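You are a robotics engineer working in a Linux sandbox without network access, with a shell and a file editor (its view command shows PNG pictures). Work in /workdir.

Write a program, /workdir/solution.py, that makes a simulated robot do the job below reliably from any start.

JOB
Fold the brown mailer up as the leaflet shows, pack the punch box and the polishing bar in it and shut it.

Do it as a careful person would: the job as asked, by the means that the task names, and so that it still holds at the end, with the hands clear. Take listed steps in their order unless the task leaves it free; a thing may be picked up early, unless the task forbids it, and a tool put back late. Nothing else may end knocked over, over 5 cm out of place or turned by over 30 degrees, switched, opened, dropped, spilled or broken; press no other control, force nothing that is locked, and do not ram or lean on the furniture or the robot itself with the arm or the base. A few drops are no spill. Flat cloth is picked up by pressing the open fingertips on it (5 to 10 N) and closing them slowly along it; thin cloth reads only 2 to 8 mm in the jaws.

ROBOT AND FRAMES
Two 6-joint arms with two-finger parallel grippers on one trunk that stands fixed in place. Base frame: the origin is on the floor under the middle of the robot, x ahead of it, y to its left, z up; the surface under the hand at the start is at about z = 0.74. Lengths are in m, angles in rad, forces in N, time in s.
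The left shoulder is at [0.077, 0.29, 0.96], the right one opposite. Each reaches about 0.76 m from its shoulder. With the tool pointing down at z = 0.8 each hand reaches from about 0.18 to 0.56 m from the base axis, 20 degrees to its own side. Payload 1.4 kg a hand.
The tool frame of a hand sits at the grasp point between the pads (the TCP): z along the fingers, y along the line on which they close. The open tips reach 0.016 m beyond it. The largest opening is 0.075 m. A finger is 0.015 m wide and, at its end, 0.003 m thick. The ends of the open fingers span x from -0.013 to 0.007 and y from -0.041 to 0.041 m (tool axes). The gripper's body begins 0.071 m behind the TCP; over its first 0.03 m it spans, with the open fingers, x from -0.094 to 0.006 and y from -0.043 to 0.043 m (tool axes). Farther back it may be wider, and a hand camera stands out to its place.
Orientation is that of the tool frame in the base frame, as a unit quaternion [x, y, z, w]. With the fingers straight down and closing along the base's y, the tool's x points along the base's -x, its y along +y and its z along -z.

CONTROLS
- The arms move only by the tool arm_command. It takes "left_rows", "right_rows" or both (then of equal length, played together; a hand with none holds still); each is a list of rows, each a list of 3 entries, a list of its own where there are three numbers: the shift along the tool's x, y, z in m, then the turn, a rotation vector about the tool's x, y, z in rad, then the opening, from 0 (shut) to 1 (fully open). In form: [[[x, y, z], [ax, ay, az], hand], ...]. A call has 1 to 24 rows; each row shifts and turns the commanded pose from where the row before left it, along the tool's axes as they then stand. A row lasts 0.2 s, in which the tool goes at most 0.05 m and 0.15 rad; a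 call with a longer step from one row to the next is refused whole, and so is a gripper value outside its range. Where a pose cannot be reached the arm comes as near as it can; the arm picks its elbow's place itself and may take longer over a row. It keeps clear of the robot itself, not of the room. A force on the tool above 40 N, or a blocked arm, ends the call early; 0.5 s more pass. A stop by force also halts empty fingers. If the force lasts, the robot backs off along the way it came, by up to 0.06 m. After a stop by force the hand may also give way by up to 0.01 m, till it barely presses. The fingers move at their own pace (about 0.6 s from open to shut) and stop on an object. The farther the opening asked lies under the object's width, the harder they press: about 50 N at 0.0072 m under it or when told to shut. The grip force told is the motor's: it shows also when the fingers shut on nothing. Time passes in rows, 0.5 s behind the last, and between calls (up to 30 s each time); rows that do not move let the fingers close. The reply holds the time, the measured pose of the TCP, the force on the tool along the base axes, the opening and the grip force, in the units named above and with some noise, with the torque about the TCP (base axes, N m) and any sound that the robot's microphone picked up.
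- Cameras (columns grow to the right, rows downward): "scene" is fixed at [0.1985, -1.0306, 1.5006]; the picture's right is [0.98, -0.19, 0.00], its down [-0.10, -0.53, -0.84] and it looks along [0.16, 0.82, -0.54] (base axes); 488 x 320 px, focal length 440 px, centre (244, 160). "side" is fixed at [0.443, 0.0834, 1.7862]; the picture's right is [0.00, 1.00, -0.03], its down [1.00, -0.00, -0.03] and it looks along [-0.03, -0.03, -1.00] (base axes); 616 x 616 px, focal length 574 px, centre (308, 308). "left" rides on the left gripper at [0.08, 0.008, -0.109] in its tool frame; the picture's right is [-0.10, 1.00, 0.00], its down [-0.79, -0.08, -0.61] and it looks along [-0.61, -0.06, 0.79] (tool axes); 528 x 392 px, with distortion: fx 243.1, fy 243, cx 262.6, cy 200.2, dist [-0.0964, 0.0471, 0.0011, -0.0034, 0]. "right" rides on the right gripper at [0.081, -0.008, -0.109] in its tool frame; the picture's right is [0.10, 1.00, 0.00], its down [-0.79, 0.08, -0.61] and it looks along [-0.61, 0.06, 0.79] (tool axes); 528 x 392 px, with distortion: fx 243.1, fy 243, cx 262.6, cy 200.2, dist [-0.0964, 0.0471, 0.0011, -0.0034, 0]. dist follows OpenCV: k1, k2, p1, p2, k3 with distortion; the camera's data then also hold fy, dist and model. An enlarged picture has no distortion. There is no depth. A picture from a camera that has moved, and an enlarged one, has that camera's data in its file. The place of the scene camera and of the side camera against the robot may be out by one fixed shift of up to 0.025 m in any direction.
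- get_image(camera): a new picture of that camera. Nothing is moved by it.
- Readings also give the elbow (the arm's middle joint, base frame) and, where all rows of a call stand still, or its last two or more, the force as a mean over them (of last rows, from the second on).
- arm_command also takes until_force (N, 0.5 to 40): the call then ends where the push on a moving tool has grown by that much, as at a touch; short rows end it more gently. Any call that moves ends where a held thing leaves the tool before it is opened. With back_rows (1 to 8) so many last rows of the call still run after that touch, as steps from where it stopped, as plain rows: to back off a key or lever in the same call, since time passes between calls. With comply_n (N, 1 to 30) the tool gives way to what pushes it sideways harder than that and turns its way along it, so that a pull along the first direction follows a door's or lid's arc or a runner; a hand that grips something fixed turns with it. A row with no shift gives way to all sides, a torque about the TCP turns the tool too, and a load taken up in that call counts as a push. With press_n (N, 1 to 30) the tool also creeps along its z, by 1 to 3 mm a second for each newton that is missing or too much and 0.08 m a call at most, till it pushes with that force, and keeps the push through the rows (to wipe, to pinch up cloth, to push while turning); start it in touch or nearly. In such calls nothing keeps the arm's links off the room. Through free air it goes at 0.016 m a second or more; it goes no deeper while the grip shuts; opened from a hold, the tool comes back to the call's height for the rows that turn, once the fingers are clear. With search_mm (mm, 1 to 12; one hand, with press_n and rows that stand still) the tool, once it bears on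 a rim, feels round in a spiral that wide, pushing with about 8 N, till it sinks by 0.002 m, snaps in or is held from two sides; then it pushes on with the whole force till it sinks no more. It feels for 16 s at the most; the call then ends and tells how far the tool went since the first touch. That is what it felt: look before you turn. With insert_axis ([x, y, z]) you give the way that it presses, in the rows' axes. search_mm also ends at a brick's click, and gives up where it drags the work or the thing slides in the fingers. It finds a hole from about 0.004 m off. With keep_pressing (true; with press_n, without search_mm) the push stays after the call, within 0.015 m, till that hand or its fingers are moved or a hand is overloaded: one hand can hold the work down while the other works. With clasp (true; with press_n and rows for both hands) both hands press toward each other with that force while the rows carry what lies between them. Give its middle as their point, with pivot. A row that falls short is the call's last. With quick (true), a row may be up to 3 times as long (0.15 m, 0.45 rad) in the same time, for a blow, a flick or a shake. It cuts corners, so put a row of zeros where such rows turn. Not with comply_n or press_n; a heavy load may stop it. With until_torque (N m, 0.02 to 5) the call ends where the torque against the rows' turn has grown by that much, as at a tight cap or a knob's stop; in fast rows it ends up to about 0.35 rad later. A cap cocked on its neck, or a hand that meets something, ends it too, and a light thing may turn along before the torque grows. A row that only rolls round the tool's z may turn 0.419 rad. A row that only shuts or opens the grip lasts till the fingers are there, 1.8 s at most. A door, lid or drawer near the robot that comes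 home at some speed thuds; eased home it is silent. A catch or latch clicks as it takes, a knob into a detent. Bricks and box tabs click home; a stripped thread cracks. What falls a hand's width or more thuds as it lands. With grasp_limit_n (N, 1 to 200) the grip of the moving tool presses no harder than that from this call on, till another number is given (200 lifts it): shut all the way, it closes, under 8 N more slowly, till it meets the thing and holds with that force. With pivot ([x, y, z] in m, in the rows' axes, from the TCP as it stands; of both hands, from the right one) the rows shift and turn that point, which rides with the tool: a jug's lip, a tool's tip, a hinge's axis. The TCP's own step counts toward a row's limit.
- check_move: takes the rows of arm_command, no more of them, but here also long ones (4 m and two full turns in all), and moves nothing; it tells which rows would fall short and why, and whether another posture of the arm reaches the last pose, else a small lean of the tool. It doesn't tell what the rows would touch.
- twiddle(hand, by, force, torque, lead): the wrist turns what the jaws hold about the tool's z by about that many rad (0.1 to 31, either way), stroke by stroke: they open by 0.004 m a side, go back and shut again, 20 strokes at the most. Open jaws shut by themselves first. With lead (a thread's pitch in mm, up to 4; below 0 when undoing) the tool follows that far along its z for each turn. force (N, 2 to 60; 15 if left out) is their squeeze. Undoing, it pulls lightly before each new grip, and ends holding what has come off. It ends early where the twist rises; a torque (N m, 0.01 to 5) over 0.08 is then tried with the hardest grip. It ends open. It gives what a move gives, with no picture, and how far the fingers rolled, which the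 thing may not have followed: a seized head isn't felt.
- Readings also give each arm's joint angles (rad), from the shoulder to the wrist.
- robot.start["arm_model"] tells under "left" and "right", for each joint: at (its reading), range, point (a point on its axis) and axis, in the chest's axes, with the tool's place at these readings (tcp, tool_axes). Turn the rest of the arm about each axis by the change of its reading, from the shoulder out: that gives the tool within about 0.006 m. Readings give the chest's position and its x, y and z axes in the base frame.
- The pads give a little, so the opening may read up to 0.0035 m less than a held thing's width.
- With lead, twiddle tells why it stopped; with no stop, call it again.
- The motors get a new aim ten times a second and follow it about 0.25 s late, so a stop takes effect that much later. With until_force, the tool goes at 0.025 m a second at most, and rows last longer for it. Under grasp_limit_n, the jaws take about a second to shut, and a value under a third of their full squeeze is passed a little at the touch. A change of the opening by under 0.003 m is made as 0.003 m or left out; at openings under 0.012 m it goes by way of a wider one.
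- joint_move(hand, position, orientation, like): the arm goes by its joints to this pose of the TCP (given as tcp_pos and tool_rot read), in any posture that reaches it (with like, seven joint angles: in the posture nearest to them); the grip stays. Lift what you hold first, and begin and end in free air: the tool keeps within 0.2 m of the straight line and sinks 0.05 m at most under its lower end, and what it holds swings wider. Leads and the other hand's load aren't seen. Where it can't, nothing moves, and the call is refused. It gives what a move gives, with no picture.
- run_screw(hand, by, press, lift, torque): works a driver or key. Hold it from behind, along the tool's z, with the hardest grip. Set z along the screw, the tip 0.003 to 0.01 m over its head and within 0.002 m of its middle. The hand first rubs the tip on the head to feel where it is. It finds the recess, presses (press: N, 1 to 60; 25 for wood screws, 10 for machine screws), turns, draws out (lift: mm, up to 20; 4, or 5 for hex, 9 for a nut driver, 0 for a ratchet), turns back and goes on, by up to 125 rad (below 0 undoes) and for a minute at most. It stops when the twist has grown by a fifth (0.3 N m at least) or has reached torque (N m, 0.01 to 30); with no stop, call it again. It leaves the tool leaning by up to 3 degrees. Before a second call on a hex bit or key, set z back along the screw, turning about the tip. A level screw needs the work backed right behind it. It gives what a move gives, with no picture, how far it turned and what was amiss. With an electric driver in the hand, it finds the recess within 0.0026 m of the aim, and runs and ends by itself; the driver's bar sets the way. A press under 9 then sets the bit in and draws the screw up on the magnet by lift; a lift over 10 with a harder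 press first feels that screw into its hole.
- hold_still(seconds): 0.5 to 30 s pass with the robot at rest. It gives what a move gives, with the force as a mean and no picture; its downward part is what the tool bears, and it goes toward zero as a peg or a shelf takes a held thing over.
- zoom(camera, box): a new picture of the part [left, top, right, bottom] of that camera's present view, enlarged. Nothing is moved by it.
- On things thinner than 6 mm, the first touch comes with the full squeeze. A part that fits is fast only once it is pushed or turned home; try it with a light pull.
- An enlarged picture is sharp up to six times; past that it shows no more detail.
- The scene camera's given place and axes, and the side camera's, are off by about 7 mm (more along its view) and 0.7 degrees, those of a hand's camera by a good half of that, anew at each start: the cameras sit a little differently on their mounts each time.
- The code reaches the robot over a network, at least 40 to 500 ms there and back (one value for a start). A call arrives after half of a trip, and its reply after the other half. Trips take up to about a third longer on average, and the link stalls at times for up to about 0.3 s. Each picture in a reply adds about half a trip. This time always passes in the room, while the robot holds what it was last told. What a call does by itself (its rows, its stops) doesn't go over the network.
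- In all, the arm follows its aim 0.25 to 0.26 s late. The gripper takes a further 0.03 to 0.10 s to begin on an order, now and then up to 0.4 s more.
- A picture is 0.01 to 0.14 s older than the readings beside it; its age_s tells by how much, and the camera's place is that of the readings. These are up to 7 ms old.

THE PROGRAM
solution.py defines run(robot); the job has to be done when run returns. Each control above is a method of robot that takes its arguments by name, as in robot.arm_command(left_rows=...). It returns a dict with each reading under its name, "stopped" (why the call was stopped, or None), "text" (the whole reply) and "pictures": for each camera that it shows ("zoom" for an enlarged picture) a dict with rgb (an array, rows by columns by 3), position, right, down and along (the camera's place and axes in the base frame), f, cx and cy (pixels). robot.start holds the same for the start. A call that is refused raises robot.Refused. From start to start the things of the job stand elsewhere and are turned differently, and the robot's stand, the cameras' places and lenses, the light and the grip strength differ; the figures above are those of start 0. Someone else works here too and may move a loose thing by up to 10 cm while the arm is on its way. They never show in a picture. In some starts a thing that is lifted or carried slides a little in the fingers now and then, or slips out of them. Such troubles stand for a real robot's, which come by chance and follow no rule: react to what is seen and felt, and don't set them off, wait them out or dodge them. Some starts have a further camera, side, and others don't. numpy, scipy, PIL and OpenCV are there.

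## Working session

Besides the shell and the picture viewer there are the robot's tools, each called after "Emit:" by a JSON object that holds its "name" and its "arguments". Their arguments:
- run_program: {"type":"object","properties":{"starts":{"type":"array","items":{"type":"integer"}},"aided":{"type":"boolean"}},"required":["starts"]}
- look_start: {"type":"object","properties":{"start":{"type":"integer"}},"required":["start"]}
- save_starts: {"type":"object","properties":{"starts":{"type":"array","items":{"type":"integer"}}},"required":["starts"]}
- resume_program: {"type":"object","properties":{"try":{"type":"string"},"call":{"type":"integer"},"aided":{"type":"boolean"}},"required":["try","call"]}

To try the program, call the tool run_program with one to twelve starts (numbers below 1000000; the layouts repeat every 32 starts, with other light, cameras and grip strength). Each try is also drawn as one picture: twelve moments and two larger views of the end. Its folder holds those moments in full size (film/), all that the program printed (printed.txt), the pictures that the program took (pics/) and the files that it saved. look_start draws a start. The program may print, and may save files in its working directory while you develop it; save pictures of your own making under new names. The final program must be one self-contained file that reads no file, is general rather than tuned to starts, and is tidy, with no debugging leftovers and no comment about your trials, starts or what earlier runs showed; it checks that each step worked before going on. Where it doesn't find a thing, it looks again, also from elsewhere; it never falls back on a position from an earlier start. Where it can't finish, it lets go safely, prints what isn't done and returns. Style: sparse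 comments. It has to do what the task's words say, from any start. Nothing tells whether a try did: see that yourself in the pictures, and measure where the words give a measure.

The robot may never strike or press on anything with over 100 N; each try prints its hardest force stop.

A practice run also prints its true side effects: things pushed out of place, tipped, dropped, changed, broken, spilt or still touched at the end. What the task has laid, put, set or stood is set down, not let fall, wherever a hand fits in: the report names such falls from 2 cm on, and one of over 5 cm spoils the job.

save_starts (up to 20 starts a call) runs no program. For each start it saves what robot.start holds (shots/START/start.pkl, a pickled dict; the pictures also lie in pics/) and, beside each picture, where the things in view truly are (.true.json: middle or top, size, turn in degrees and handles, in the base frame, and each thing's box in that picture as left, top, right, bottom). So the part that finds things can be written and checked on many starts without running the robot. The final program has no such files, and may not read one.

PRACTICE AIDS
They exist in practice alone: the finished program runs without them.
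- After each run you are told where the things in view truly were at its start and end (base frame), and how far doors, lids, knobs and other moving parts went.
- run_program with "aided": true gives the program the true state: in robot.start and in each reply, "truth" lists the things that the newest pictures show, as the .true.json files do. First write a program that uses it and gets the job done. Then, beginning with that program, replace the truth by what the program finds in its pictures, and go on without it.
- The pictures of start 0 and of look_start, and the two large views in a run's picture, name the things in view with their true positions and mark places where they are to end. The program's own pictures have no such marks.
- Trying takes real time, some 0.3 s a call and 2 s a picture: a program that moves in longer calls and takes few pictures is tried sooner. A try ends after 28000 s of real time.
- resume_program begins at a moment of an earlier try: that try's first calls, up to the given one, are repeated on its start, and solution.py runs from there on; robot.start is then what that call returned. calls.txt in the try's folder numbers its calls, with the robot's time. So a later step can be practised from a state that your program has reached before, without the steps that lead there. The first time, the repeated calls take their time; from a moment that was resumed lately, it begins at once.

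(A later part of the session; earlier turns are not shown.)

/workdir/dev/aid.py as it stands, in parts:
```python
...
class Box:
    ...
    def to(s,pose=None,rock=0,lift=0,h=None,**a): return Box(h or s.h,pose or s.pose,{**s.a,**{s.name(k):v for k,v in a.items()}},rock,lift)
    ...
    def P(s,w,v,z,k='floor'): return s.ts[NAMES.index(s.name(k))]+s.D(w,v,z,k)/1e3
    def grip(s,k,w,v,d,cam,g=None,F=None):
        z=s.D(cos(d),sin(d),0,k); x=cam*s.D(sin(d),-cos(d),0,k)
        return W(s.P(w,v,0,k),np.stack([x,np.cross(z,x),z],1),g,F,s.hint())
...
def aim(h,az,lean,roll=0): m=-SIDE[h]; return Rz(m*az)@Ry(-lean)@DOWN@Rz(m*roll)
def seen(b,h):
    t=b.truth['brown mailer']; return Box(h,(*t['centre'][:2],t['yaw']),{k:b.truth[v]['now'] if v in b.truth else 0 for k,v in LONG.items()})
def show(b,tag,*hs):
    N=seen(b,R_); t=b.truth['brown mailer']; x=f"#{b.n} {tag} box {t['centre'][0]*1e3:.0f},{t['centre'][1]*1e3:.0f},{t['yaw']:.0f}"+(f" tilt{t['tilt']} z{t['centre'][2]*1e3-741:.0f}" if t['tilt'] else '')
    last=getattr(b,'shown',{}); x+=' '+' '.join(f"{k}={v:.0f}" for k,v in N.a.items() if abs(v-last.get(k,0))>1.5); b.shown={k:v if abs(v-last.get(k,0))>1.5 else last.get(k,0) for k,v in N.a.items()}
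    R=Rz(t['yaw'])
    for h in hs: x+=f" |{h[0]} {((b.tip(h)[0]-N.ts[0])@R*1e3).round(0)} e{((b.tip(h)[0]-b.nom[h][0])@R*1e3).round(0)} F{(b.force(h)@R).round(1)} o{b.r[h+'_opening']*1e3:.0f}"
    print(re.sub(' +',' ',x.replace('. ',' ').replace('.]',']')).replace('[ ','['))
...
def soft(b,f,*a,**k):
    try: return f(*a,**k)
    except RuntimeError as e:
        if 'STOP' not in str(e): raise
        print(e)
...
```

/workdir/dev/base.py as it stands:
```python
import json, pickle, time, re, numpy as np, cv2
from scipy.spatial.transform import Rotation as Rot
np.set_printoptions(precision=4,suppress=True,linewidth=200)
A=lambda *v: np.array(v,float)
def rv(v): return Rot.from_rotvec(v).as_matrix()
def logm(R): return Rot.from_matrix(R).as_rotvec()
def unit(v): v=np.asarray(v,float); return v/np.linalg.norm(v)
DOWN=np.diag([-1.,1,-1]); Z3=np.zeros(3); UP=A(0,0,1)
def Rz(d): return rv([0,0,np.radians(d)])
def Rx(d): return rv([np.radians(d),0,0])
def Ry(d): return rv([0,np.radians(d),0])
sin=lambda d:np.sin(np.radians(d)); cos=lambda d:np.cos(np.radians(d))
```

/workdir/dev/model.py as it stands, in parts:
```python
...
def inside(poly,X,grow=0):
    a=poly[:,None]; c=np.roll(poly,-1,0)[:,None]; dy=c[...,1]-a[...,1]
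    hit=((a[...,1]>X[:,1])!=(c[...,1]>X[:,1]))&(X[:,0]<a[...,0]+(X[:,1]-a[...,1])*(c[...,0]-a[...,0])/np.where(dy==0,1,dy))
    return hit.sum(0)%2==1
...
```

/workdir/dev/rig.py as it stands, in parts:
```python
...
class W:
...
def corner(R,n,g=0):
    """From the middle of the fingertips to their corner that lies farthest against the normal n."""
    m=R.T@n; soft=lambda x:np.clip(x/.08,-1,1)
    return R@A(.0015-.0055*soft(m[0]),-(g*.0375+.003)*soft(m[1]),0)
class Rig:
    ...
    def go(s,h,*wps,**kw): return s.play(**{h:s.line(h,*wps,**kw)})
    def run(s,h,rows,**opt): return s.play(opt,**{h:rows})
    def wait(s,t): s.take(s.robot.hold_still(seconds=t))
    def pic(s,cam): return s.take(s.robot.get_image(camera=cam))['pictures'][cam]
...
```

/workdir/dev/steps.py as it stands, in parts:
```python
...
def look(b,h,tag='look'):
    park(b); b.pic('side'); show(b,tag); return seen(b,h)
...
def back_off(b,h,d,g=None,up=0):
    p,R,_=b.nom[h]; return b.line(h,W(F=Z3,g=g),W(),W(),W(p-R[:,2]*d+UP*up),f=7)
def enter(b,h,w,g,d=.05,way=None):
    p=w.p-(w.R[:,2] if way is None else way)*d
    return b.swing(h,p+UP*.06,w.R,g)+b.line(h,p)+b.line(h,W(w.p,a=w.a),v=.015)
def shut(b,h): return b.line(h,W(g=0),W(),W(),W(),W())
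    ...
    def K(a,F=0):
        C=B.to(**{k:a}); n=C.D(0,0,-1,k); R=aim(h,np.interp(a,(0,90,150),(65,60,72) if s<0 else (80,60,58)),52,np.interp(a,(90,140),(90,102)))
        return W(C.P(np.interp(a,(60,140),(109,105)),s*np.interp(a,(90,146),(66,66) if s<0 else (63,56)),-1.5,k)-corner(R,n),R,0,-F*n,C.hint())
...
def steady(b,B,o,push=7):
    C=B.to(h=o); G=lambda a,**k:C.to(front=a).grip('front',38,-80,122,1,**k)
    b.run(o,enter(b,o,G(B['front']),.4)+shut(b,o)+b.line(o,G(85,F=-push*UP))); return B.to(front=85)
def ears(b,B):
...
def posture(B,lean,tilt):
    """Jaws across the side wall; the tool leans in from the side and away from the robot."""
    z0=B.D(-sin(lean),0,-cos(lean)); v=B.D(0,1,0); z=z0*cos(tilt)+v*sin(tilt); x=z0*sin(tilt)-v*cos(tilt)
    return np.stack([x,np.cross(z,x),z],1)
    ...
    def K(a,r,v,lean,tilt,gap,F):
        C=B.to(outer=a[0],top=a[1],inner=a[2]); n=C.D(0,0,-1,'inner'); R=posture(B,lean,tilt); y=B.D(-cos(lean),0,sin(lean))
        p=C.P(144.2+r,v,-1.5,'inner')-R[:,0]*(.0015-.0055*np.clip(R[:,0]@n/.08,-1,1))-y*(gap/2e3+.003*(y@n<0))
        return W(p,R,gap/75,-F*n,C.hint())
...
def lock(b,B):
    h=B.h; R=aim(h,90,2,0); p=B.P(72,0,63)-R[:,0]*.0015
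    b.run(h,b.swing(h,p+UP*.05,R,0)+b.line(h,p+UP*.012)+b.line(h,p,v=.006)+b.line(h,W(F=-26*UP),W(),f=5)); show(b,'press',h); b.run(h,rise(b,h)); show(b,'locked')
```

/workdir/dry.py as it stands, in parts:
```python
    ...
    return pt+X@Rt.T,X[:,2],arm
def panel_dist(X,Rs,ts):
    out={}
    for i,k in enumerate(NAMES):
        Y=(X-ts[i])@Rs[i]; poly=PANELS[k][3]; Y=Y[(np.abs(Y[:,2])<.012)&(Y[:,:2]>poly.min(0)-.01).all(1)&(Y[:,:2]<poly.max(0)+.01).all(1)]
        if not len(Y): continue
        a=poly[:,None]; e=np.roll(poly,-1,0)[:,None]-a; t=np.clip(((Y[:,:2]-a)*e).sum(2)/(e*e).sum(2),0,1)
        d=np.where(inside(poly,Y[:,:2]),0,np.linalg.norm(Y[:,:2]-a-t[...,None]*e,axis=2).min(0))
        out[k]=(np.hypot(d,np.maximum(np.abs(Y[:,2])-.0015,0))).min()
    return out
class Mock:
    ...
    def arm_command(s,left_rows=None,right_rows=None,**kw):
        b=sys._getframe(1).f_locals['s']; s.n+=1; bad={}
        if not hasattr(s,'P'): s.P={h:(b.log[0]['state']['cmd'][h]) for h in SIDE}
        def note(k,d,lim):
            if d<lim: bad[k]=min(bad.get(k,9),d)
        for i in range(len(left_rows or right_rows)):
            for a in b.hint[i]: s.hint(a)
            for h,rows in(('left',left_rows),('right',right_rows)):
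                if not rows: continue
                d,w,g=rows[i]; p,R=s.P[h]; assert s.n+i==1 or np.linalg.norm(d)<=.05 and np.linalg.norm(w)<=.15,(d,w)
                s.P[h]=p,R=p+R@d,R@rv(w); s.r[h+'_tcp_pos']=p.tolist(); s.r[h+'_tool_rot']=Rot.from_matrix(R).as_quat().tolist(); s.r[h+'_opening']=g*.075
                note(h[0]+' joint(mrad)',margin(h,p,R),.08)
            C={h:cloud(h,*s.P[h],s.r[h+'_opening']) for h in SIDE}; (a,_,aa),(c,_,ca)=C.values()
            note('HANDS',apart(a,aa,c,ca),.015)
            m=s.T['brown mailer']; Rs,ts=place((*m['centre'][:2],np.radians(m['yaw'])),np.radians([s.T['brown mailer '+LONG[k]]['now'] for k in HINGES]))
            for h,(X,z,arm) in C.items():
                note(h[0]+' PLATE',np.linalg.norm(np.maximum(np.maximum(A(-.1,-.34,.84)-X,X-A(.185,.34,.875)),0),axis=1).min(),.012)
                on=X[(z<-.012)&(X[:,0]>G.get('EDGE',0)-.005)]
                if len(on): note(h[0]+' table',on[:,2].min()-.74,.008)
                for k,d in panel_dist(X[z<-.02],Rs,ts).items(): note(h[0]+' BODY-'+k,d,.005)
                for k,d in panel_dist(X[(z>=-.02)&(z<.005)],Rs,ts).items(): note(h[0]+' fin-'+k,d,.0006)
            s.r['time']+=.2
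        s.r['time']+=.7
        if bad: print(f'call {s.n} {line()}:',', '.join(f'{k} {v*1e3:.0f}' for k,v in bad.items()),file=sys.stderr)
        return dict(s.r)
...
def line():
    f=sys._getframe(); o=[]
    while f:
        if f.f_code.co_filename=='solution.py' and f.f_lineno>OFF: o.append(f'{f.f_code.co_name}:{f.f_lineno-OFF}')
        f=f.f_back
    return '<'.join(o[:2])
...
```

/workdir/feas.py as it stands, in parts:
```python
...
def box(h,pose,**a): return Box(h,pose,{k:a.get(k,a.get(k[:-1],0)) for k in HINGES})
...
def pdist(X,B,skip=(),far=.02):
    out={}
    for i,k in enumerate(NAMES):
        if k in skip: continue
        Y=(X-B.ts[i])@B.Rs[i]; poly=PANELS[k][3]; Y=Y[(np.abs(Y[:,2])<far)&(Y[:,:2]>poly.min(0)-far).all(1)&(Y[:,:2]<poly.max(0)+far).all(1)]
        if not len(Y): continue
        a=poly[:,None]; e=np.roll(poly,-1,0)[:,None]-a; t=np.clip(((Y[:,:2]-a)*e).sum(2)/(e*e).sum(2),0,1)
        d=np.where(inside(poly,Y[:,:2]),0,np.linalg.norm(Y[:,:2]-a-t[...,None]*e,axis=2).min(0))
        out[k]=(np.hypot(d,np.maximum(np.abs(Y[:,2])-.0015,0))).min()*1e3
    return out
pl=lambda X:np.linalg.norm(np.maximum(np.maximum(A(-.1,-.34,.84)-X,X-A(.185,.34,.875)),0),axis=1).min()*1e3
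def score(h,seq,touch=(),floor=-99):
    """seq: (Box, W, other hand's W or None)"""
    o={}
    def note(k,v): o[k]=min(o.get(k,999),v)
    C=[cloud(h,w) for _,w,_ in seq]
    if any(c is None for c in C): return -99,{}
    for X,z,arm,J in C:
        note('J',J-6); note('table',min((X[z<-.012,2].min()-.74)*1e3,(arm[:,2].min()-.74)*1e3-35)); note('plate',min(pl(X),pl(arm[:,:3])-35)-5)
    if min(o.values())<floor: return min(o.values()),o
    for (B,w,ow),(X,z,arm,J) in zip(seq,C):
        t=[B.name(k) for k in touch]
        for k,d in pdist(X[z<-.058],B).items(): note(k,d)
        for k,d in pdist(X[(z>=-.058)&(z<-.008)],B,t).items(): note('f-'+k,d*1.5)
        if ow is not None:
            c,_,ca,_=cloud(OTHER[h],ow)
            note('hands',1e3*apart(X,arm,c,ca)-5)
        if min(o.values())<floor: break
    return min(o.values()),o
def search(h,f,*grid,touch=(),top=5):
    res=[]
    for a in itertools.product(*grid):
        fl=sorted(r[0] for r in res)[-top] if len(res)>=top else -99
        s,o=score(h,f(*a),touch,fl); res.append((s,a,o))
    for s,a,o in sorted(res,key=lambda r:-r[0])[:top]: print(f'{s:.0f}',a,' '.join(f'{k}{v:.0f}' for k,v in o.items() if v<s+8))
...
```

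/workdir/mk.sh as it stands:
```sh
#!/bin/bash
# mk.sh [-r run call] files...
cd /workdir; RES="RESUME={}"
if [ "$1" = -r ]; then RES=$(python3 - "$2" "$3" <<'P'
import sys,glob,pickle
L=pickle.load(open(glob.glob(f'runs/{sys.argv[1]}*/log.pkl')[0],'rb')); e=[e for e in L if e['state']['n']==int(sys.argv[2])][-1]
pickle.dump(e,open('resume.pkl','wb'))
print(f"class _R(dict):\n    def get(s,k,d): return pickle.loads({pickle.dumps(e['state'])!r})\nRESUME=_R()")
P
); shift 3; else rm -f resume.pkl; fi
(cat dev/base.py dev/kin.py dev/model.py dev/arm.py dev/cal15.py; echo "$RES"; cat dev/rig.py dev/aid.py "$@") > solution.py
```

Emit:
{"name": "resume_program", "arguments": {"try": "040_start15", "call": 126, "aided": true}}

```text
start 15: the program ran to its end; ended at 351 s after 24 calls; force stops 0; side effects: none; picture: runs/041_start15/film.png
truly, at the start (base frame, m): brown mailer middle [0.432, 0.01, 0.741], turned -82.0 degrees; punch box middle [0.43, 0.319, 0.748], turned -140.0 degrees; brown mailer inside top [0.436, 0.011, 0.743], turned -82.0 degrees; polishing bar middle [0.533, -0.288, 0.748], turned -51.0 degrees; brown mailer left front ear middle [0.343, 0.093, 0.741], turned to -0.0 degrees (shut 90.0, open 0.0); brown mailer left outer wall middle [0.416, 0.117, 0.741], turned to -0.0 degrees (shut 90.0, open 0.0); brown mailer left wall top middle [0.411, 0.149, 0.741], turned to -0.0 degrees (shut 90.0, open 0.0); brown mailer left inner wall middle [0.407, 0.181, 0.741], turned to -0.0 degrees (shut 90.0, open 0.0); brown mailer front wall middle [0.356, -0.001, 0.741], turned to 0.0 degrees (shut 90.0, open 0.0); brown mailer left back ear middle [0.493, 0.116, 0.741], turned to 0.0 degrees (shut 90.0, open 0.0); brown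 mailer right front ear middle [0.372, -0.096, 0.741], turned to -0.0 degrees (shut 90.0, open 0.0); brown mailer back wall middle [0.509, 0.021, 0.741], turned to -0.0 degrees (shut 90.0, open 0.0); brown mailer right outer wall middle [0.448, -0.097, 0.741], turned to -0.0 degrees (shut 90.0, open 0.0); brown mailer left lid wing middle [0.57, 0.12, 0.741], turned to 0.0 degrees (shut 90.0, open 0.0); brown mailer right wall top middle [0.453, -0.129, 0.741], turned to -0.0 degrees (shut 90.0, open 0.0); brown mailer right back ear middle [0.521, -0.073, 0.741], turned to 0.0 degrees (shut 90.0, open 0.0)
truly, at the end (base frame, m): brown mailer middle [0.446, 0.006, 0.741], turned -84.0 degrees; punch box middle [0.43, 0.319, 0.748], turned -140.0 degrees; brown mailer inside top [0.45, 0.007, 0.743], turned -84.0 degrees; polishing bar middle [0.533, -0.288, 0.748], turned -51.0 degrees; brown mailer left wall top middle [0.438, 0.081, 0.802], turned to 69.9 degrees (shut 90.0, open 0.0); brown mailer left lid wing middle [0.511, 0.102, 0.842], turned to 0.2 degrees (shut 90.0, open 0.0); brown mailer left front ear middle [0.411, 0.078, 0.77], turned to 89.4 degrees (shut 90.0, open 0.0); brown mailer left outer wall middle [0.438, 0.084, 0.771], turned to 89.8 degrees (shut 90.0, open 0.0); brown mailer right wall top middle [0.453, -0.068, 0.801], turned to 87.6 degrees (shut 90.0, open 0.0); brown mailer left inner wall middle [0.439, 0.077, 0.774], turned to 108.5 degrees (shut 90.0, open 0.0); brown mailer right front ear middle [0.425, -0.071, 0.77], turned to 89.4 degrees (shut 90.0, open 0.0); brown mailer left back ear middle [0.477, 0.085, 0.775], turned to 89.5 degrees (shut 90.0, open 0.0); brown mailer right outer wall middle [0.453, -0.072, 0.771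], turned to 89.5 degrees (shut 90.0, open 0.0); brown mailer right lid wing middle [0.528, -0.074, 0.842], turned to 0.2 degrees (shut 90.0, open 0.0); brown mailer right inner wall middle [0.453, -0.065, 0.772], turned to 91.7 degrees (shut 90.0, open 0.0); brown mailer right back ear middle [0.492, -0.065, 0.775], turned to 89.2 degrees (shut 90.0, open 0.0)
truly, parts that move: brown mailer left front ear turns from 90 (shut) to 0 (open) degrees: -0 at the start, -0 to 94.9 on the way, 89.4 at the end; brown mailer left outer wall turns from 90 (shut) to 0 (open) degrees: -0 at the start, -0 to 90.5 on the way, 89.8 at the end; brown mailer left wall top turns from 90 (shut) to 0 (open) degrees: -0 at the start, -0 to 91.4 on the way, 69.9 at the end; brown mailer left inner wall turns from 90 (shut) to 0 (open) degrees: -0 at the start, -0 to 108.9 on the way, 108.5 at the end; brown mailer front wall turns from 90 (shut) to 0 (open) degrees: 0 at the start, 0 to 90.4 on the way, 88.4 at the end; brown mailer left back ear turns from 90 (shut) to 0 (open) degrees: 0 at the start, 0 to 91 on the way, 89.5 at the end; brown mailer right front ear turns from 90 (shut) to 0 (open) degrees: -0 at the start, -0 to 89.4 on the way, 89.4 at the end; brown mailer back wall turns from 90 (shut) to 0 (open) degrees: -0 at the start, -0 to 68.1 on the way, 67.9 at the end
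#128 look box 443,13,-86 front=88 back=68 lid=17 fearL=95 bearL=91 fearR=89 bearR=89 outerR=90 topR=88 innerR=91
#130 tilt box 443,15,-85 tilt16 z14 front=90 |r [40 -37 60] e[0 -1 2] F[-0.4 0.3 -0.4] o3
#131 under box 443,11,-86 tilt16 z14 |l [-194 -22 4] e[-2 2 -2] F[1.7 -0.1 -0.9] o0
#132 down box 444,8,-87 tilt5 z4 outerL=7 topL=5 innerL=5 |l [-193 -23 21] e[-1 2 1] F[1.4 0.4 0.3] o0 |r [38 -52 32] e[4 -1 -0] F[-1.1 0.7 -10.4] o2
#133 up box 444,8,-87 tilt4 z4 outerL=85 topL=7 |l [-82 -5 103] e[4 -3 -0] F[1 0.5 -0.7] o0 |r [38 -52 32] e[4 -1 -0] F[-1.2 0.7 -10.6] o2
#134 open box 444,8,-87 tilt4 z4 outerL=90 |l [-96 -0 86] e[5 -0 2] F[0.4 -0 -0 ] o60
#135 over box 444,8,-87 tilt2 z2 topL=91 innerL=16 |l [-71 4 37] e[-4 -1 -5] F[0.2 0 -3.6] o66 |r [38 -52 32] e[4 -1 -0] F[-1.2 0.7 -10.6] o2
#137 alone box 443,10,-86 innerL=12 |l [-69 5 36] e[-3 -1 -5] F[-0 -0 -3.4] o66
#138 down box 442,19,-87 innerL=51 |l [-69 5 29] e[-11 -1 -4] F[-1.4 -0.1 -2.3] o38
#139 near box 438,14,-86 bearL=89 innerL=61 |l [-67 6 27] e[-2 -1 -4] F[-0.3 -0.8 1.3] o28
    89.7 90.5 61.2 1.5
#140 squeezed box 436,12,-86 tilt1 z1 fearL=90 topL=84 innerL=82 |l [-73 7 29] e[-1 -2 -4] F[-0.4 -0.5 1.2] o18
    89.3 84.1 81.8 9.5
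#141 slid box 436,12,-86 |l [-73 5 26] e[1 -4 -1] F[-0.2 1.2 -12.8] o18
    89.4 83.8 82.3 9.3
#142 slid box 436,12,-86 |l [-73 5 25] e[1 -4 4] F[0.2 2.2 -15.7] o18
    89.4 83.8 82.3 9.3
#143 slid box 436,12,-86 |l [-73 5 24] e[1 -4 9] F[0.5 3.1 -18.1] o18
    89.4 83.7 82.4 10.8
#144 open box 446,6,-84 topL=70 innerL=109 |l [-79 4 20] e[2 1 5] F[-0.1 0.9 -3.5] o30
    89.8 69.8 108.9 0.0
#147 press box 446,6,-84 |l [-70 -3 58] e[0 -3 -5] F[-0.1 -0 -25.9] o0
#148 locked box 446,6,-84 
#150 look box 446,6,-84
```

```bash
cd /workdir
cat > dev/m.py <<'E'
def main(b):
    B=seen(b,L); h=L; R=posture(B,0,20); K=lambda z,F=0,o=None:W(B.P(74.5,0,z),R,o,-F*UP)
    def S(t): N=seen(b,h); show(b,t,h); print('   ',N['outer'],N['top'],N['inner'],b.r[h+'_finger_force'])
    b.run(h,enter(b,h,K(14),.3,.07)); b.pic(h); S('in')
    for lim in(6,9,12,15):
        soft(b,b.run,h,b.line(h,W(g=0),*[W()]*8),grasp_limit_n=lim); S('lim%d'%lim)
        if lim>6: soft(b,b.run,h,b.line(h,W(F=-22*UP),W(),f=6)); S('push'); b.run(h,b.line(h,W(F=Z3),f=8))
        soft(b,b.run,h,b.line(h,W(g=.3),W(),W(),K(14))); S('open')
        if seen(b,h)['top']>72: break
E
./mk.sh -r 041 150 dev/steps.py dev/m.py && python3 dry.py 2>&1 | sed 's/l \(BODY\|fin\)-\(outer\|top\|inner\|.ear\)L .,\?//g' | tail -4
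```

```text
call 12 main:114:        
call 13 main:115:        
call 14 main:115:        
dry ok 15 calls 381 s
```

Emit:
{"name": "resume_program", "arguments": {"try": "041_start15", "call": 150, "aided": true}}

```text
start 15: the program ran to its end; ended at 376 s after 12 calls; force stops 0; side effects: none; picture: runs/042_start15/film.png
truly, at the start (base frame, m): brown mailer middle [0.432, 0.01, 0.741], turned -82.0 degrees; punch box middle [0.43, 0.319, 0.748], turned -140.0 degrees; brown mailer inside top [0.436, 0.011, 0.743], turned -82.0 degrees; polishing bar middle [0.533, -0.288, 0.748], turned -51.0 degrees; brown mailer left front ear middle [0.343, 0.093, 0.741], turned to -0.0 degrees (shut 90.0, open 0.0); brown mailer left outer wall middle [0.416, 0.117, 0.741], turned to -0.0 degrees (shut 90.0, open 0.0); brown mailer left wall top middle [0.411, 0.149, 0.741], turned to -0.0 degrees (shut 90.0, open 0.0); brown mailer left inner wall middle [0.407, 0.181, 0.741], turned to -0.0 degrees (shut 90.0, open 0.0); brown mailer front wall middle [0.356, -0.001, 0.741], turned to 0.0 degrees (shut 90.0, open 0.0); brown mailer left back ear middle [0.493, 0.116, 0.741], turned to 0.0 degrees (shut 90.0, open 0.0); brown mailer right front ear middle [0.372, -0.096, 0.741], turned to -0.0 degrees (shut 90.0, open 0.0); brown mailer back wall middle [0.509, 0.021, 0.741], turned to -0.0 degrees (shut 90.0, open 0.0); brown mailer right outer wall middle [0.448, -0.097, 0.741], turned to -0.0 degrees (shut 90.0, open 0.0); brown mailer left lid wing middle [0.57, 0.12, 0.741], turned to 0.0 degrees (shut 90.0, open 0.0); brown mailer right wall top middle [0.453, -0.129, 0.741], turned to -0.0 degrees (shut 90.0, open 0.0); brown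 mailer right back ear middle [0.521, -0.073, 0.741], turned to 0.0 degrees (shut 90.0, open 0.0)
truly, at the end (base frame, m): brown mailer middle [0.446, 0.004, 0.741], turned -84.0 degrees; punch box middle [0.43, 0.319, 0.748], turned -140.0 degrees; brown mailer inside top [0.45, 0.004, 0.743], turned -84.0 degrees; polishing bar middle [0.533, -0.288, 0.748], turned -51.0 degrees; brown mailer left outer wall middle [0.438, 0.082, 0.771], turned to 89.5 degrees (shut 90.0, open 0.0); brown mailer left inner wall middle [0.438, 0.075, 0.773], turned to 96.2 degrees (shut 90.0, open 0.0); brown mailer left front ear middle [0.411, 0.076, 0.77], turned to 89.4 degrees (shut 90.0, open 0.0); brown mailer left wall top middle [0.438, 0.079, 0.801], turned to 83.0 degrees (shut 90.0, open 0.0); brown mailer left back ear middle [0.477, 0.083, 0.775], turned to 89.3 degrees (shut 90.0, open 0.0); brown mailer front wall middle [0.398, -0.001, 0.771], turned to 88.9 degrees (shut 90.0, open 0.0); brown mailer back wall middle [0.504, 0.01, 0.769], turned to 67.9 degrees (shut 90.0, open 0.0); brown mailer left lid wing middle [0.51, 0.1, 0.842], turned to 0.2 degrees (shut 90.0, open 0.0); brown mailer lid middle [0.519, 0.012, 0.842], turned to 16.8 degrees (shut 90.0, open 0.0); brown mailer right inner wall middle [0.453, -0.067, 0.772], turned to 91.7 degrees (shut 90.0, open 0.0); brown mailer right outer wall middle [0.454, -0.074, 0.771], turned to 89.5 degrees (shut 90.0, open 0.0); brown mailer right wall top middle [0.454, -0.071, 0.801], turned to 87.6 degrees (shut 90.0, open 0.0)
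truly, parts that move: brown mailer left front ear turns from 90 (shut) to 0 (open) degrees: -0 at the start, -0 to 94.9 on the way, 89.4 at the end; brown mailer left outer wall turns from 90 (shut) to 0 (open) degrees: -0 at the start, -0 to 90.5 on the way, 89.5 at the end; brown mailer left wall top turns from 90 (shut) to 0 (open) degrees: -0 at the start, -0 to 91.4 on the way, 83 at the end; brown mailer left inner wall turns from 90 (shut) to 0 (open) degrees: -0 at the start, -0 to 111 on the way, 96.2 at the end; brown mailer front wall turns from 90 (shut) to 0 (open) degrees: 0 at the start, 0 to 90.4 on the way, 88.9 at the end; brown mailer left back ear turns from 90 (shut) to 0 (open) degrees: 0 at the start, 0 to 91 on the way, 89.3 at the end; brown mailer right front ear turns from 90 (shut) to 0 (open) degrees: -0 at the start, -0 to -0 on the way, -0 at the end; brown mailer back wall turns from 90 (shut) to 0 (open) degrees: -0 at the start, -0 to 68.1 on the way, 67.9 at the end
#152 in box 446,6,-84 front=88 back=68 lid=17 fearL=89 bearL=90 outerL=90 topL=70 innerL=108 fearR=89 bearR=89 outerR=90 topR=88 innerR=92 |l [-75 2 13] e[-1 2 -1] F[0.2 0 0.1] o22
    89.8 69.9 108.5 0.0
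#153 lim6 box 447,3,-84 |l [-77 3 13] e[0 3 -1] F[0.2 -0.1 0.1] o9
    89.9 70.5 109.5 6.5
#154 open box 446,9,-85 innerL=96 |l [-71 1 13] e[1 3 -1] F[0.2 -0.1 0 ] o22
    88.8 69.7 96.1 0.5
#155 lim9 box 447,3,-84 innerL=111 |l [-77 2 13] e[1 3 -1] F[0.1 -0.1 0.1] o9
    90.0 69.1 111.0 19.5
#156 push box 447,3,-84 topL=73 innerL=108 |l [-78 -1 10] e[-1 -0 -4] F[-0.1 -0.2 -20.8] o9
    90.0 72.6 107.6 19.9
#158 open box 447,4,-84 topL=70 |l [-76 2 12] e[1 3 -2] F[0.1 -0.3 0.4] o23
    89.8 69.8 108.7 0.0
#159 lim12 box 447,3,-84 innerL=110 |l [-77 2 12] e[1 2 -2] F[0 -0.3 0.4] o9
    90.0 69.8 110.3 12.1
EXTRA {'heard': 'click'}
#160 push box 447,3,-84 topL=84 innerL=97 |l [-78 -2 5] e[-0 -1 -9] F[-0.5 -0.8 -18.6] o9
    89.7 83.8 96.7 12.9
#162 open box 446,4,-84 |l [-76 1 8] e[0 1 -6] F[-0.1 -0.3 1.8] o22
    89.5 83.0 96.2 0.0
```

```bash
cd /workdir
cat > lay.py <<'E'
import glob,json,numpy as np
def truth(n):
    T={}
    for f in glob.glob(f'shots/{n}/pics/*.true.json'):
        d=json.load(open(f))
        for t in (d if isinstance(d,list) else d['things']): T[t['name']]=t
    return T
if __name__=='__main__':
  for n in range(32):
    T=truth(n); print(n,*[f"({T[k]['centre'][0]:.2f},{T[k]['centre'][1]:.2f},{T[k]['yaw']:.0f})" for k in('brown mailer','punch box','polishing bar')],[k for k in T if not k.startswith('brown') and k not in('punch box','polishing bar')])
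E
python3 lay.py; cat t3.py; python3 t3.py 2>&1 | tail -40
```

```text
0 (0.44,0.01,-121) (0.47,0.32,-146) (0.35,-0.27,19) []
1 (0.45,-0.02,11) (0.34,0.34,-161) (0.56,-0.21,-111) ['white tray']
2 (0.41,-0.04,-61) (0.50,0.19,14) (0.47,-0.42,-55) ['white tray', 'battery cover', 'battery cell', 'cell block']
3 (0.55,0.11,133) (0.63,0.29,-179) (0.53,-0.28,-59) ['white tray']
4 (0.43,-0.04,149) (0.49,0.29,-6) (0.58,-0.26,-81) []
5 (0.39,0.10,-166) (0.50,0.29,179) (0.27,-0.24,76) ['battery cover', 'battery cell']
6 (0.35,-0.05,-134) (0.28,0.16,22) (0.33,-0.35,156) []
7 (0.41,0.09,-171) (0.44,0.38,0) (0.49,-0.24,-50) []
8 (0.41,0.07,-97) (0.42,0.36,125) (0.43,-0.29,-141) []
9 (0.45,-0.01,-111) (0.44,0.36,62) (0.62,-0.19,4) ['battery cover', 'white tray', 'battery cell', 'cell block']
10 (0.41,-0.04,-49) (0.35,0.27,-157) (0.32,-0.34,123) []
11 (0.49,-0.10,30) (0.47,0.25,44) (0.50,-0.39,42) ['white tray']
12 (0.51,0.18,-173) (0.52,0.36,-102) (0.43,-0.17,123) ['battery cover']
13 (0.44,0.07,52) (0.51,0.34,-148) (0.37,-0.19,99) ['battery cover']
14 (0.45,-0.08,-109) (0.50,0.28,-52) (0.46,-0.39,148) ['battery cover', 'white tray', 'battery cell', 'cell block']
15 (0.43,0.01,-82) (0.43,0.32,-140) (0.53,-0.29,-51) []
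16 (0.47,0.01,-126) (0.52,0.25,177) (0.51,-0.38,-110) []
17 (0.46,0.03,-68) (0.43,0.30,-24) (0.57,-0.36,110) []
18 (0.40,0.05,-77) (0.45,0.42,173) (0.35,-0.28,-74) []
19 (0.45,-0.12,-43) (0.38,0.14,132) (0.40,-0.36,-95) []
20 (0.47,-0.21,10) (0.41,0.25,5) (0.43,-0.44,-121) ['white tray']
21 (0.42,-0.01,149) (0.36,0.24,-128) (0.34,-0.31,11) []
22 (0.41,-0.10,-102) (0.61,0.18,-27) (0.54,-0.33,105) ['battery cover']
23 (0.35,-0.11,118) (0.31,0.32,-155) (0.29,-0.31,-124) []
24 (0.43,0.04,-73) (0.63,0.30,-88) (0.45,-0.24,-76) ['white tray', 'battery cover', 'battery cell', 'cell block']
25 (0.45,-0.07,-134) (0.40,0.12,-49) (0.41,-0.36,-78) ['battery cover', 'battery cell']
26 (0.39,-0.12,-106) (0.37,0.16,-42) (0.30,-0.41,-90) []
27 (0.42,0.11,-111) (0.50,0.37,-33) (0.53,-0.17,124) ['white tray']
28 (0.46,0.03,156) (0.44,0.28,172) (0.46,-0.30,-50) ['battery cover']
29 (0.43,0.00,-76) (0.50,0.27,63) (0.64,-0.24,7) ['battery cover', 'white tray', 'battery cell', 'cell block']
30 (0.40,0.13,-111) (0.45,0.42,91) (0.40,-0.26,54) []
31 (0.40,0.04,-93) (0.51,0.28,7) (0.36,-0.22,-171) ['battery cover', 'white tray', 'battery cell', 'cell block']
exec(open('dev/calfit.py').read().split("if __name__")[0])
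import glob
for n in range(32):
    d=pickle.load(open(f'shots/{n}/start.pkl','rb')); T=[]
    for f in glob.glob(f'shots/{n}/pics/*.true.json'):
        j=json.load(open(f)); T+=j if isinstance(j,list) else j['things']
    pose=truepose(T); o=[]
    for cam in('side','scene'):
        c=Cam(d['pictures'][cam]); Rs,ts=place(pose,np.zeros(16))
        x,y=np.meshgrid(np.arange(.15,.85,.002),np.arange(-.4,.4,.002),indexing='ij'); X=np.stack([x,y,x*0+.74],-1)
        im=sample(c.rgb,c.project(X)).astype('f4'); Y=np.clip((im[...,0]-im[...,2])/(im.sum(2)+30),0,.2)
        L=(X.reshape(-1,3)-ts[0])@Rs[0]; m=np.any([inside(PANELS[k][3],L[:,:2]) for k in NAMES],0).reshape(x.shape).astype('f4')
        k=m-cv2.GaussianBlur(m,(0,0),4); r=cv2.matchTemplate(np.pad(Y,20,mode='edge'),k,cv2.TM_CCORR); i,j=np.unravel_index(r.argmax(),r.shape)
        g=np.median(np.abs(im[2:]-im[:-2]).sum(2)[:,60:-60],1); e=x[1:-1,0][:160][g[:160].argmax()]-(i-20)*.002
        o.append((round(e,3),(i-20)*2,(j-20)*2))
    print(n,pose[:2].round(2),round(np.degrees(pose[2])),o[0][0],o[1][0],end=' | ' if n%3<2 else '\n')
0 [0.44 0.01] -121 0.25 0.254 | 1 [ 0.45 -0.02] 11 0.252 0.252 | 2 [ 0.41 -0.04] -61 0.252 0.254
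3 [0.55 0.11] 133 0.402 0.4 | 4 [ 0.43 -0.05] 149 0.16 0.296 | 5 [0.39 0.1 ] -166 0.2 0.152
6 [ 0.35 -0.05] -134 0.2 0.198 | 7 [0.41 0.09] -171 0.252 0.254 | 8 [0.41 0.07] -97 0.302 0.164
9 [ 0.44 -0.01] -111 0.302 0.304 | 10 [ 0.41 -0.04] -49 0.2 0.2 | 11 [ 0.49 -0.1 ] 30 0.154 0.354
12 [0.51 0.19] -173 0.162 0.348 | 13 [0.44 0.07] 52 0.304 0.308 | 14 [ 0.45 -0.08] -110 0.352 0.35
15 [0.43 0.01] -81 0.302 0.302 | 16 [0.47 0.01] -126 0.35 0.352 | 17 [0.46 0.03] -68 0.162 0.168
18 [0.4  0.05] -77 0.25 0.25 | 19 [ 0.45 -0.12] -43 0.3 0.3 | 20 [ 0.47 -0.21] 10 0.252 0.252
21 [ 0.42 -0.01] 149 0.202 0.204 | 22 [ 0.41 -0.1 ] -102 0.3 0.302 | 23 [ 0.35 -0.11] 118 0.164 0.154
24 [0.43 0.04] -73 0.302 0.302 | 25 [ 0.45 -0.07] -134 0.304 0.302 | 26 [ 0.39 -0.12] -106 0.202 0.2
27 [0.42 0.11] -111 0.154 0.304 | 28 [0.46 0.03] 156 0.302 0.154 | 29 [0.43 0.  ] -76 0.3 0.304
30 [0.4  0.13] -111 0.254 0.254 | 31 [0.4  0.04] -93 0.252 0.25 | 
```

```bash
cd /workdir && cat > t.py <<'E'
exec(open('feas.py').read())
base=dict(front=88,fear=90,bear=90,outer=90,top=90,inner=90)
for back,lid in((68,17),(88,17),(88,0)):
  print('pack',back,lid)
  def f(yaw,lean,w,v,roll):
    B=box(L,(.44,0,yaw),back=back,lid=lid,**base); R=aim(L,90+(-90-yaw),lean,roll); return [(B,W(B.P(w,v,z),R,.6),None) for z in(4,22,50,75)]
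  search(L,f,(-90,-75,-60,-45),(0,10,20,30,40),(0,10),(-6,4),(0,),top=4)
print('tuck')
for back,lid in((68,17),(88,17)):
  def f(w,v,d,cam,l1):
    o=box(R_,(.44,0,-90),back=back,lid=lid,**base).grip('front',38,-80,122,1,0)
    return [(B:=box(L,(.44,0,-90),back=back,lid=lid+(l1-lid)*t/105,tuck=t,**base),B.grip('tuck',w,v,d,cam,.2),o) for t in(0,35,70,105)]
  search(L,f,(25,40),(218,230),(-175,-165,-150,-135,-120),(1,-1),(17,0),touch=('tuck',),top=4)
E
time python3 t.py
```

```text
pack 68 17
17 (-60, 10, 0, 4, 0) J23 front21 f-front17
17 (-60, 10, 10, 4, 0) front21 f-front17
17 (-45, 10, 10, 4, 0) front21 f-front17
17 (-90, 10, 0, 4, 0) J20 front21 f-front17
pack 88 17
0 (-90, 0, 0, -6, 0) J7 lid0 tuck0 wingR0 wingL7 f-front5 f-lid0 f-topR7 f-innerR8 f-wingR0 f-tuck2
0 (-90, 0, 0, 4, 0) J3 lid0 tuck0 wingR0 wingL0 f-back7 f-lid0 f-topR7 f-innerR8 f-wingR0 f-tuck1
0 (-90, 0, 10, -6, 0) lid0 tuck0 wingR0 wingL7 f-front5 f-lid0 f-wingR0 f-tuck2
0 (-90, 0, 10, 4, 0) J7 lid0 tuck0 wingR0 wingL0 f-back7 f-lid0 f-wingR0 f-tuck1
pack 88 0
5 (-90, 0, 10, -6, 0) J10 f-front5 f-topR11 f-innerR12
5 (-90, 0, 0, -6, 0) J7 f-front5 f-outerR12 f-topR7 f-innerR8
5 (-75, 0, 10, -6, 0) J7 f-front5 f-topR11 f-innerR12
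4 (-60, 0, 10, -6, 0) J4 f-front5 f-topR11 f-innerR12
tuck
5 (40, 218, -135, 1, 0) J5
4 (25, 218, -175, -1, 0) J4 wingL7
4 (25, 230, -175, -1, 0) J4
4 (25, 218, -165, -1, 0) J4
-8 (40, 218, -165, 1, 0) J-8 f-wingL0
-8 (40, 230, -165, 1, 0) J-8
-11 (25, 218, -175, -1, 0) J-11
-12 (25, 218, -165, 1, 0) J-12
real	0m2.846s
user	0m3.015s
sys	0m0.032s
```

```bash
cd /workdir && python3 - <<'E'
s=open('feas.py').read()
s=s.replace("        for k,d in pdist(X[z<-.058],B).items(): note(k,d)\n","        for k,d in pdist(X[z<-.058],B).items(): note(k,d)\n        for k,d in pdist(arm[:,:3],B,far=.07).items(): note('a-'+k,d-42)\n")
open('feas.py','w').write(s)
s=open('dry.py').read()
s=s.replace("                for k,d in panel_dist(X[z<-.02],Rs,ts).items(): note(h[0]+' BODY-'+k,d,.005)\n                for k,d in panel_dist(X[(z>=-.02)&(z<.005)],Rs,ts).items(): note(h[0]+' fin-'+k,d,.0006)\n",
"                for k,d in panel_dist(X[z<-.056],Rs,ts).items(): note(h[0]+' BODY-'+k,d,.005)\n                for k,d in panel_dist(arm[:,:3],Rs,ts,.06).items(): note(h[0]+' ARM-'+k,d-.04,.005)\n                if 'FIN' in os.environ:\n                    for k,d in panel_dist(X[(z>=-.056)&(z<.0)],Rs,ts).items(): note(h[0]+' fin-'+k,d,.0006)\n")
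s=s.replace("def panel_dist(X,Rs,ts):","def panel_dist(X,Rs,ts,far=.012):").replace("(np.abs(Y[:,2])<.012)&(Y[:,:2]>poly.min(0)-.01).all(1)&(Y[:,:2]<poly.max(0)+.01).all(1)]\n        if not len(Y): continue\n        a=poly[:,None]; e=np.roll(poly,-1,0)[:,None]-a; t=np.clip(((Y[:,:2]-a)*e).sum(2)/(e*e).sum(2),0,1)\n        d=np.where(inside(poly,Y[:,:2]),0,np.linalg.norm(Y[:,:2]-a-t[...,None]*e,axis=2).min(0))\n        out[k]=(np.hypot(d,np.maximum(np.abs(Y[:,2])-.0015,0))).min()\n","(np.abs(Y[:,2])<far)&(Y[:,:2]>poly.min(0)-far).all(1)&(Y[:,:2]<poly.max(0)+far).all(1)]\n        if not len(Y): continue\n        a=poly[:,None]; e=np.roll(poly,-1,0)[:,None]-a; t=np.clip(((Y[:,:2]-a)*e).sum(2)/(e*e).sum(2),0,1)\n        d=np.where(inside(poly,Y[:,:2]),0,np.linalg.norm(Y[:,:2]-a-t[...,None]*e,axis=2).min(0))\n        out[k]=(np.hypot(d,np.maximum(np.abs(Y[:,2])-.0015,0))).min()\n")
open('dry.py','w').write(s)
E
cat > t.py <<'E'
exec(open('feas.py').read())
base=dict(front=88,fear=90,bear=90,outer=90,top=90,inner=90)
print('tuck')
for back,lid in((68,17),(88,17)):
 for l1 in(10,-15,-40):
  def f(w,v,d,cam,yaw,x):
    o=box(R_,(x,0,yaw),back=back,lid=lid,**base).grip('front',38,-80,122,1,0)
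    return [(B:=box(L,(x,0,yaw),back=back,lid=lid+(l1-lid)*t/105,tuck=t,**base),B.grip('tuck',w,v,d,cam,.2),o) for t in(0,35,70,105)]
  print(back,l1); search(L,f,(30,),(222,),(-175,-160,-145,-130,-115),(1,-1),(-110,-90,-70),(.44,),touch=('tuck',),top=3)
E
time python3 t.py
```

```text
tuck
68 10
-2 (30, 222, -175, -1, -90, 0.44) J-2
-5 (30, 222, -145, 1, -90, 0.44) J-5
-7 (30, 222, -160, 1, -90, 0.44) J-7 wingL1 f-wingL0
68 -15
23 (30, 222, -145, -1, -90, 0.44) J23 hands28
15 (30, 222, -160, -1, -90, 0.44) J15
15 (30, 222, -145, -1, -70, 0.44) J15
68 -40
39 (30, 222, -145, -1, -70, 0.44) J39
33 (30, 222, -130, -1, -70, 0.44) J38 hands33
29 (30, 222, -160, -1, -70, 0.44) J29
88 10
-19 (30, 222, -175, -1, -90, 0.44) J-19
-21 (30, 222, -160, 1, -90, 0.44) J-21
-27 (30, 222, -160, 1, -110, 0.44) J-27
88 -15
6 (30, 222, -160, -1, -110, 0.44) J6
6 (30, 222, -145, 1, -110, 0.44) J13 wingL12 f-wingL6
4 (30, 222, -130, 1, -110, 0.44) J4
88 -40
29 (30, 222, -145, -1, -90, 0.44) J29 hands33
24 (30, 222, -130, 1, -110, 0.44) J24 hands24 f-wingL31
21 (30, 222, -160, -1, -90, 0.44) J21
real	0m1.691s
user	0m1.868s
sys	0m0.028s
```

```bash
cd /workdir && sed -i 's/b.line(o,G(85,F=-push\*UP))); return B.to(front=85)/b.line(o,G(a,F=-push*UP))); return B.to(front=a)/; s/    C=B.to(h=o); G=lambda a,\*\*k:C.to(front=a).grip/    a=max(85,B["front"]); C=B.to(h=o); G=lambda a,**k:C.to(front=a).grip/' dev/steps.py && cat >> dev/steps.py <<'E'
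def unsteady(b,B,o): b.run(o,back_off(b,o,.07,.3))
def chain_force(B,Mb,Ml,Mt,r):
    """Force at the tuck (r from its crease) that gives these moments at the back and lid creases, with Mt at the tuck's."""
    hs=[B.P(0,47.5,0,'back'),B.P(0,106.5,0,'lid')]; t=B.P(0,198,0,'tuck'); ax=B.Rs[0][:,0]
    return np.linalg.lstsq(np.array([np.cross(ax,t-p) for p in hs]+[ax]),A(Mb-Mt,Ml-Mt,0),rcond=.15)[0]
def tuck(b,B):
    h=B.h; o=OTHER[h]; B=steady(b,B,o); show(b,'steady',o); l0=B['lid']; l1=48-B['back']
    def G(l,t,Ml=0,Mt=0,F=True): C=B.to(lid=l,tuck=t); return C.grip('tuck',30,222,-145,-1,F=chain_force(C,0,Ml,Mt,24) if F else None)
    b.run(h,enter(b,h,G(l0,0,F=False),.4)+shut(b,h)); show(b,'pinch',h)
    for l in(0,l1/2,l1): b.go(h,G(l,0,-.05),v=.015); show(b,'back',h); print(b.nom[h][2].round(1))
    for tt in((10,20,35),(50,65,80),(95,110)): b.go(h,*[G(l1,t,-.05,min(.2,t/80)) for t in tt],v=.015); show(b,'tuck',h); print(b.nom[h][2].round(1))
    b.wait(2); b.go(h,*[G(l1,t,0,(t-58)/260) for t in(95,80,60)]); show(b,'rest',h); b.run(h,back_off(b,h,.06,.4)); show(b,'free')
E
cat > dev/m.py <<'E'
def main(b):
    b.run(L,back_off(b,L,.07),grasp_limit_n=200); lock(b,seen(b,L)); B=look(b,L); tuck(b,B); unsteady(b,B,R_); look(b,L)
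E
./mk.sh -r 042 162 dev/steps.py dev/m.py && python3 dry.py 2>&1
```

```text
call 1 main:122: l ARM-tuck -0
FAIL no ik left [0.5472 0.0448 0.9052] ['main:122', 'tuck:118']
```

```bash
cd /workdir && python3 - <<'E'
s=open('dev/steps.py').read()
i=s.index("    for l in(0,l1/2,l1): b.go(h,G(l,0,-.05)"); j=s.index("    b.wait(2); b.go(h,*[G(l1,t,0,(t-58)/260)")
s=s[:i]+"""    for tt in((10,20),(35,50),(65,80),(95,110)): b.go(h,*[G(np.interp(t,(0,65),(l0,l1)),t,-.05,min(.2,t/80)) for t in tt],v=.015); show(b,'tuck',h); print(b.nom[h][2].round(1))
"""+s[j:]
s=s.replace("G(l1,t,0,(t-58)/260) for t in(95,80,60)","G(l1+(110-t)/4,t,0,(t-58)/260) for t in(95,80,60)")
open('dev/steps.py','w').write(s)
E
./mk.sh -r 042 162 dev/steps.py dev/m.py && python3 dry.py 2>&1
```

```text
call 1 main:121: l ARM-tuck -0
dry ok 15 calls 417 s
```

Emit:
{"name": "resume_program", "arguments": {"try": "042_start15", "call": 162, "aided": true}}

```text
start 15: the program ran to its end; ended at 417 s after 18 calls; force stops 0; side effects: none; picture: runs/043_start15/film.png
truly, at the start (base frame, m): brown mailer middle [0.432, 0.01, 0.741], turned -82.0 degrees; punch box middle [0.43, 0.319, 0.748], turned -140.0 degrees; brown mailer inside top [0.436, 0.011, 0.743], turned -82.0 degrees; polishing bar middle [0.533, -0.288, 0.748], turned -51.0 degrees; brown mailer left front ear middle [0.343, 0.093, 0.741], turned to -0.0 degrees (shut 90.0, open 0.0); brown mailer left outer wall middle [0.416, 0.117, 0.741], turned to -0.0 degrees (shut 90.0, open 0.0); brown mailer left wall top middle [0.411, 0.149, 0.741], turned to -0.0 degrees (shut 90.0, open 0.0); brown mailer left inner wall middle [0.407, 0.181, 0.741], turned to -0.0 degrees (shut 90.0, open 0.0);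 brown mailer front wall middle [0.356, -0.001, 0.741], turned to 0.0 degrees (shut 90.0, open 0.0); brown mailer left back ear middle [0.493, 0.116, 0.741], turned to 0.0 degrees (shut 90.0, open 0.0); brown mailer right front ear middle [0.372, -0.096, 0.741], turned to -0.0 degrees (shut 90.0, open 0.0); brown mailer back wall middle [0.509, 0.021, 0.741], turned to -0.0 degrees (shut 90.0, open 0.0); brown mailer right outer wall middle [0.448, -0.097, 0.741], turned to -0.0 degrees (shut 90.0, open 0.0); brown mailer left lid wing middle [0.57, 0.12, 0.741], turned to 0.0 degrees (shut 90.0, open 0.0); brown mailer right wall top middle [0.453, -0.129, 0.741], turned to -0.0 degrees (shut 90.0, open 0.0); brown mailer right back ear middle [0.521, -0.073, 0.741], turned to 0.0 degrees (shut 90.0, open 0.0)
truly, at the end (base frame, m): brown mailer middle [0.446, 0.004, 0.741], turned -84.0 degrees; punch box middle [0.43, 0.319, 0.748], turned -140.0 degrees; brown mailer inside top [0.45, 0.004, 0.743], turned -84.0 degrees; polishing bar middle [0.533, -0.288, 0.748], turned -51.0 degrees; brown mailer left wall top middle [0.438, 0.079, 0.801], turned to 89.8 degrees (shut 90.0, open 0.0); brown mailer left outer wall middle [0.438, 0.082, 0.771], turned to 89.5 degrees (shut 90.0, open 0.0); brown mailer left lid wing middle [0.531, 0.102, 0.834], turned to 0.2 degrees (shut 90.0, open 0.0); brown mailer right wall top middle [0.454, -0.071, 0.801], turned to 87.5 degrees (shut 90.0, open 0.0); brown mailer left inner wall middle [0.438, 0.075, 0.772], turned to 89.5 degrees (shut 90.0, open 0.0); brown mailer left back ear middle [0.482, 0.083, 0.776], turned to 89.2 degrees (shut 90.0, open 0.0); brown mailer right outer wall middle [0.454, -0.074, 0.771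], turned to 89.5 degrees (shut 90.0, open 0.0); brown mailer right inner wall middle [0.453, -0.067, 0.772], turned to 91.8 degrees (shut 90.0, open 0.0); brown mailer right lid wing middle [0.55, -0.074, 0.834], turned to 0.2 degrees (shut 90.0, open 0.0); brown mailer right back ear middle [0.498, -0.066, 0.776], turned to 89.1 degrees (shut 90.0, open 0.0); brown mailer tuck flap middle [0.545, 0.014, 0.899], turned to 51.2 degrees (shut 90.0, open 0.0); brown mailer front wall middle [0.398, -0.001, 0.771], turned to 89.6 degrees (shut 90.0, open 0.0)
truly, parts that move: brown mailer left front ear turns from 90 (shut) to 0 (open) degrees: -0 at the start, -0 to -0 on the way, -0 at the end; brown mailer left outer wall turns from 90 (shut) to 0 (open) degrees: -0 at the start, -0 to 90.4 on the way, 89.5 at the end; brown mailer left wall top turns from 90 (shut) to 0 (open) degrees: -0 at the start, -0 to 90.2 on the way, 89.8 at the end; brown mailer left inner wall turns from 90 (shut) to 0 (open) degrees: -0 at the start, -0 to 111 on the way, 89.5 at the end; brown mailer front wall turns from 90 (shut) to 0 (open) degrees: 0 at the start, 0 to 89.6 on the way, 89.6 at the end; brown mailer left back ear turns from 90 (shut) to 0 (open) degrees: 0 at the start, 0 to 90.2 on the way, 89.2 at the end; brown mailer right front ear turns from 90 (shut) to 0 (open) degrees: -0 at the start, -0 to -0 on the way, -0 at the end; brown mailer back wall turns from 90 (shut) to 0 (open) degrees: -0 at the start, -0 to 67.9 on the way, 58.6 at the end
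#165 press box 446,4,-84 front=89 back=68 lid=17 fearL=89 bearL=90 outerL=90 topL=90 innerL=89 fearR=89 bearR=89 outerR=90 topR=88 innerR=92 |l [-69 -3 56] e[1 -3 -7] F[0 -0.1 -25.3] o0
#166 locked box 446,4,-84 
#168 look box 446,4,-84 
#169 steady box 446,4,-84 |r [40 -49 30] e[2 -2 -2] F[-0.5 0.2 -8.2] o2
#170 pinch box 446,4,-84 |l [-29 81 165] e[1 0 -5] F[-0 0.1 -0.4] o2
#171 tuck box 446,4,-84 back=64 lid=14 tuck=12 |l [-31 92 161] e[-1 -2 -5] F[0.6 2.6 -1.1] o2
[ 1.6  0.2 -0.5]
#172 tuck box 446,4,-84 back=59 lid=9 tuck=36 |l [-32 110 153] e[-2 -3 -1] F[2 3.6 -2.5] o2
[ 1.5  0.2 -0.9]
#173 tuck box 446,4,-84 lid=-2 tuck=70 |l [-30 118 142] e[0 1 0] F[0.9 2.5 -1.3] o2
[ 1.4  0.1 -1. ]
#174 tuck box 446,4,-84 tuck=101 |l [-31 110 135] e[-1 1 3] F[1.4 3.3 -1.7] o2
[ 1.4  0.1 -1. ]
#176 rest box 446,4,-84 lid=10 tuck=51 |l [-31 103 152] e[-1 0 -3] F[0.2 0.4 -0.2] o2
#177 free box 446,4,-84 
#180 look box 446,4,-84
```

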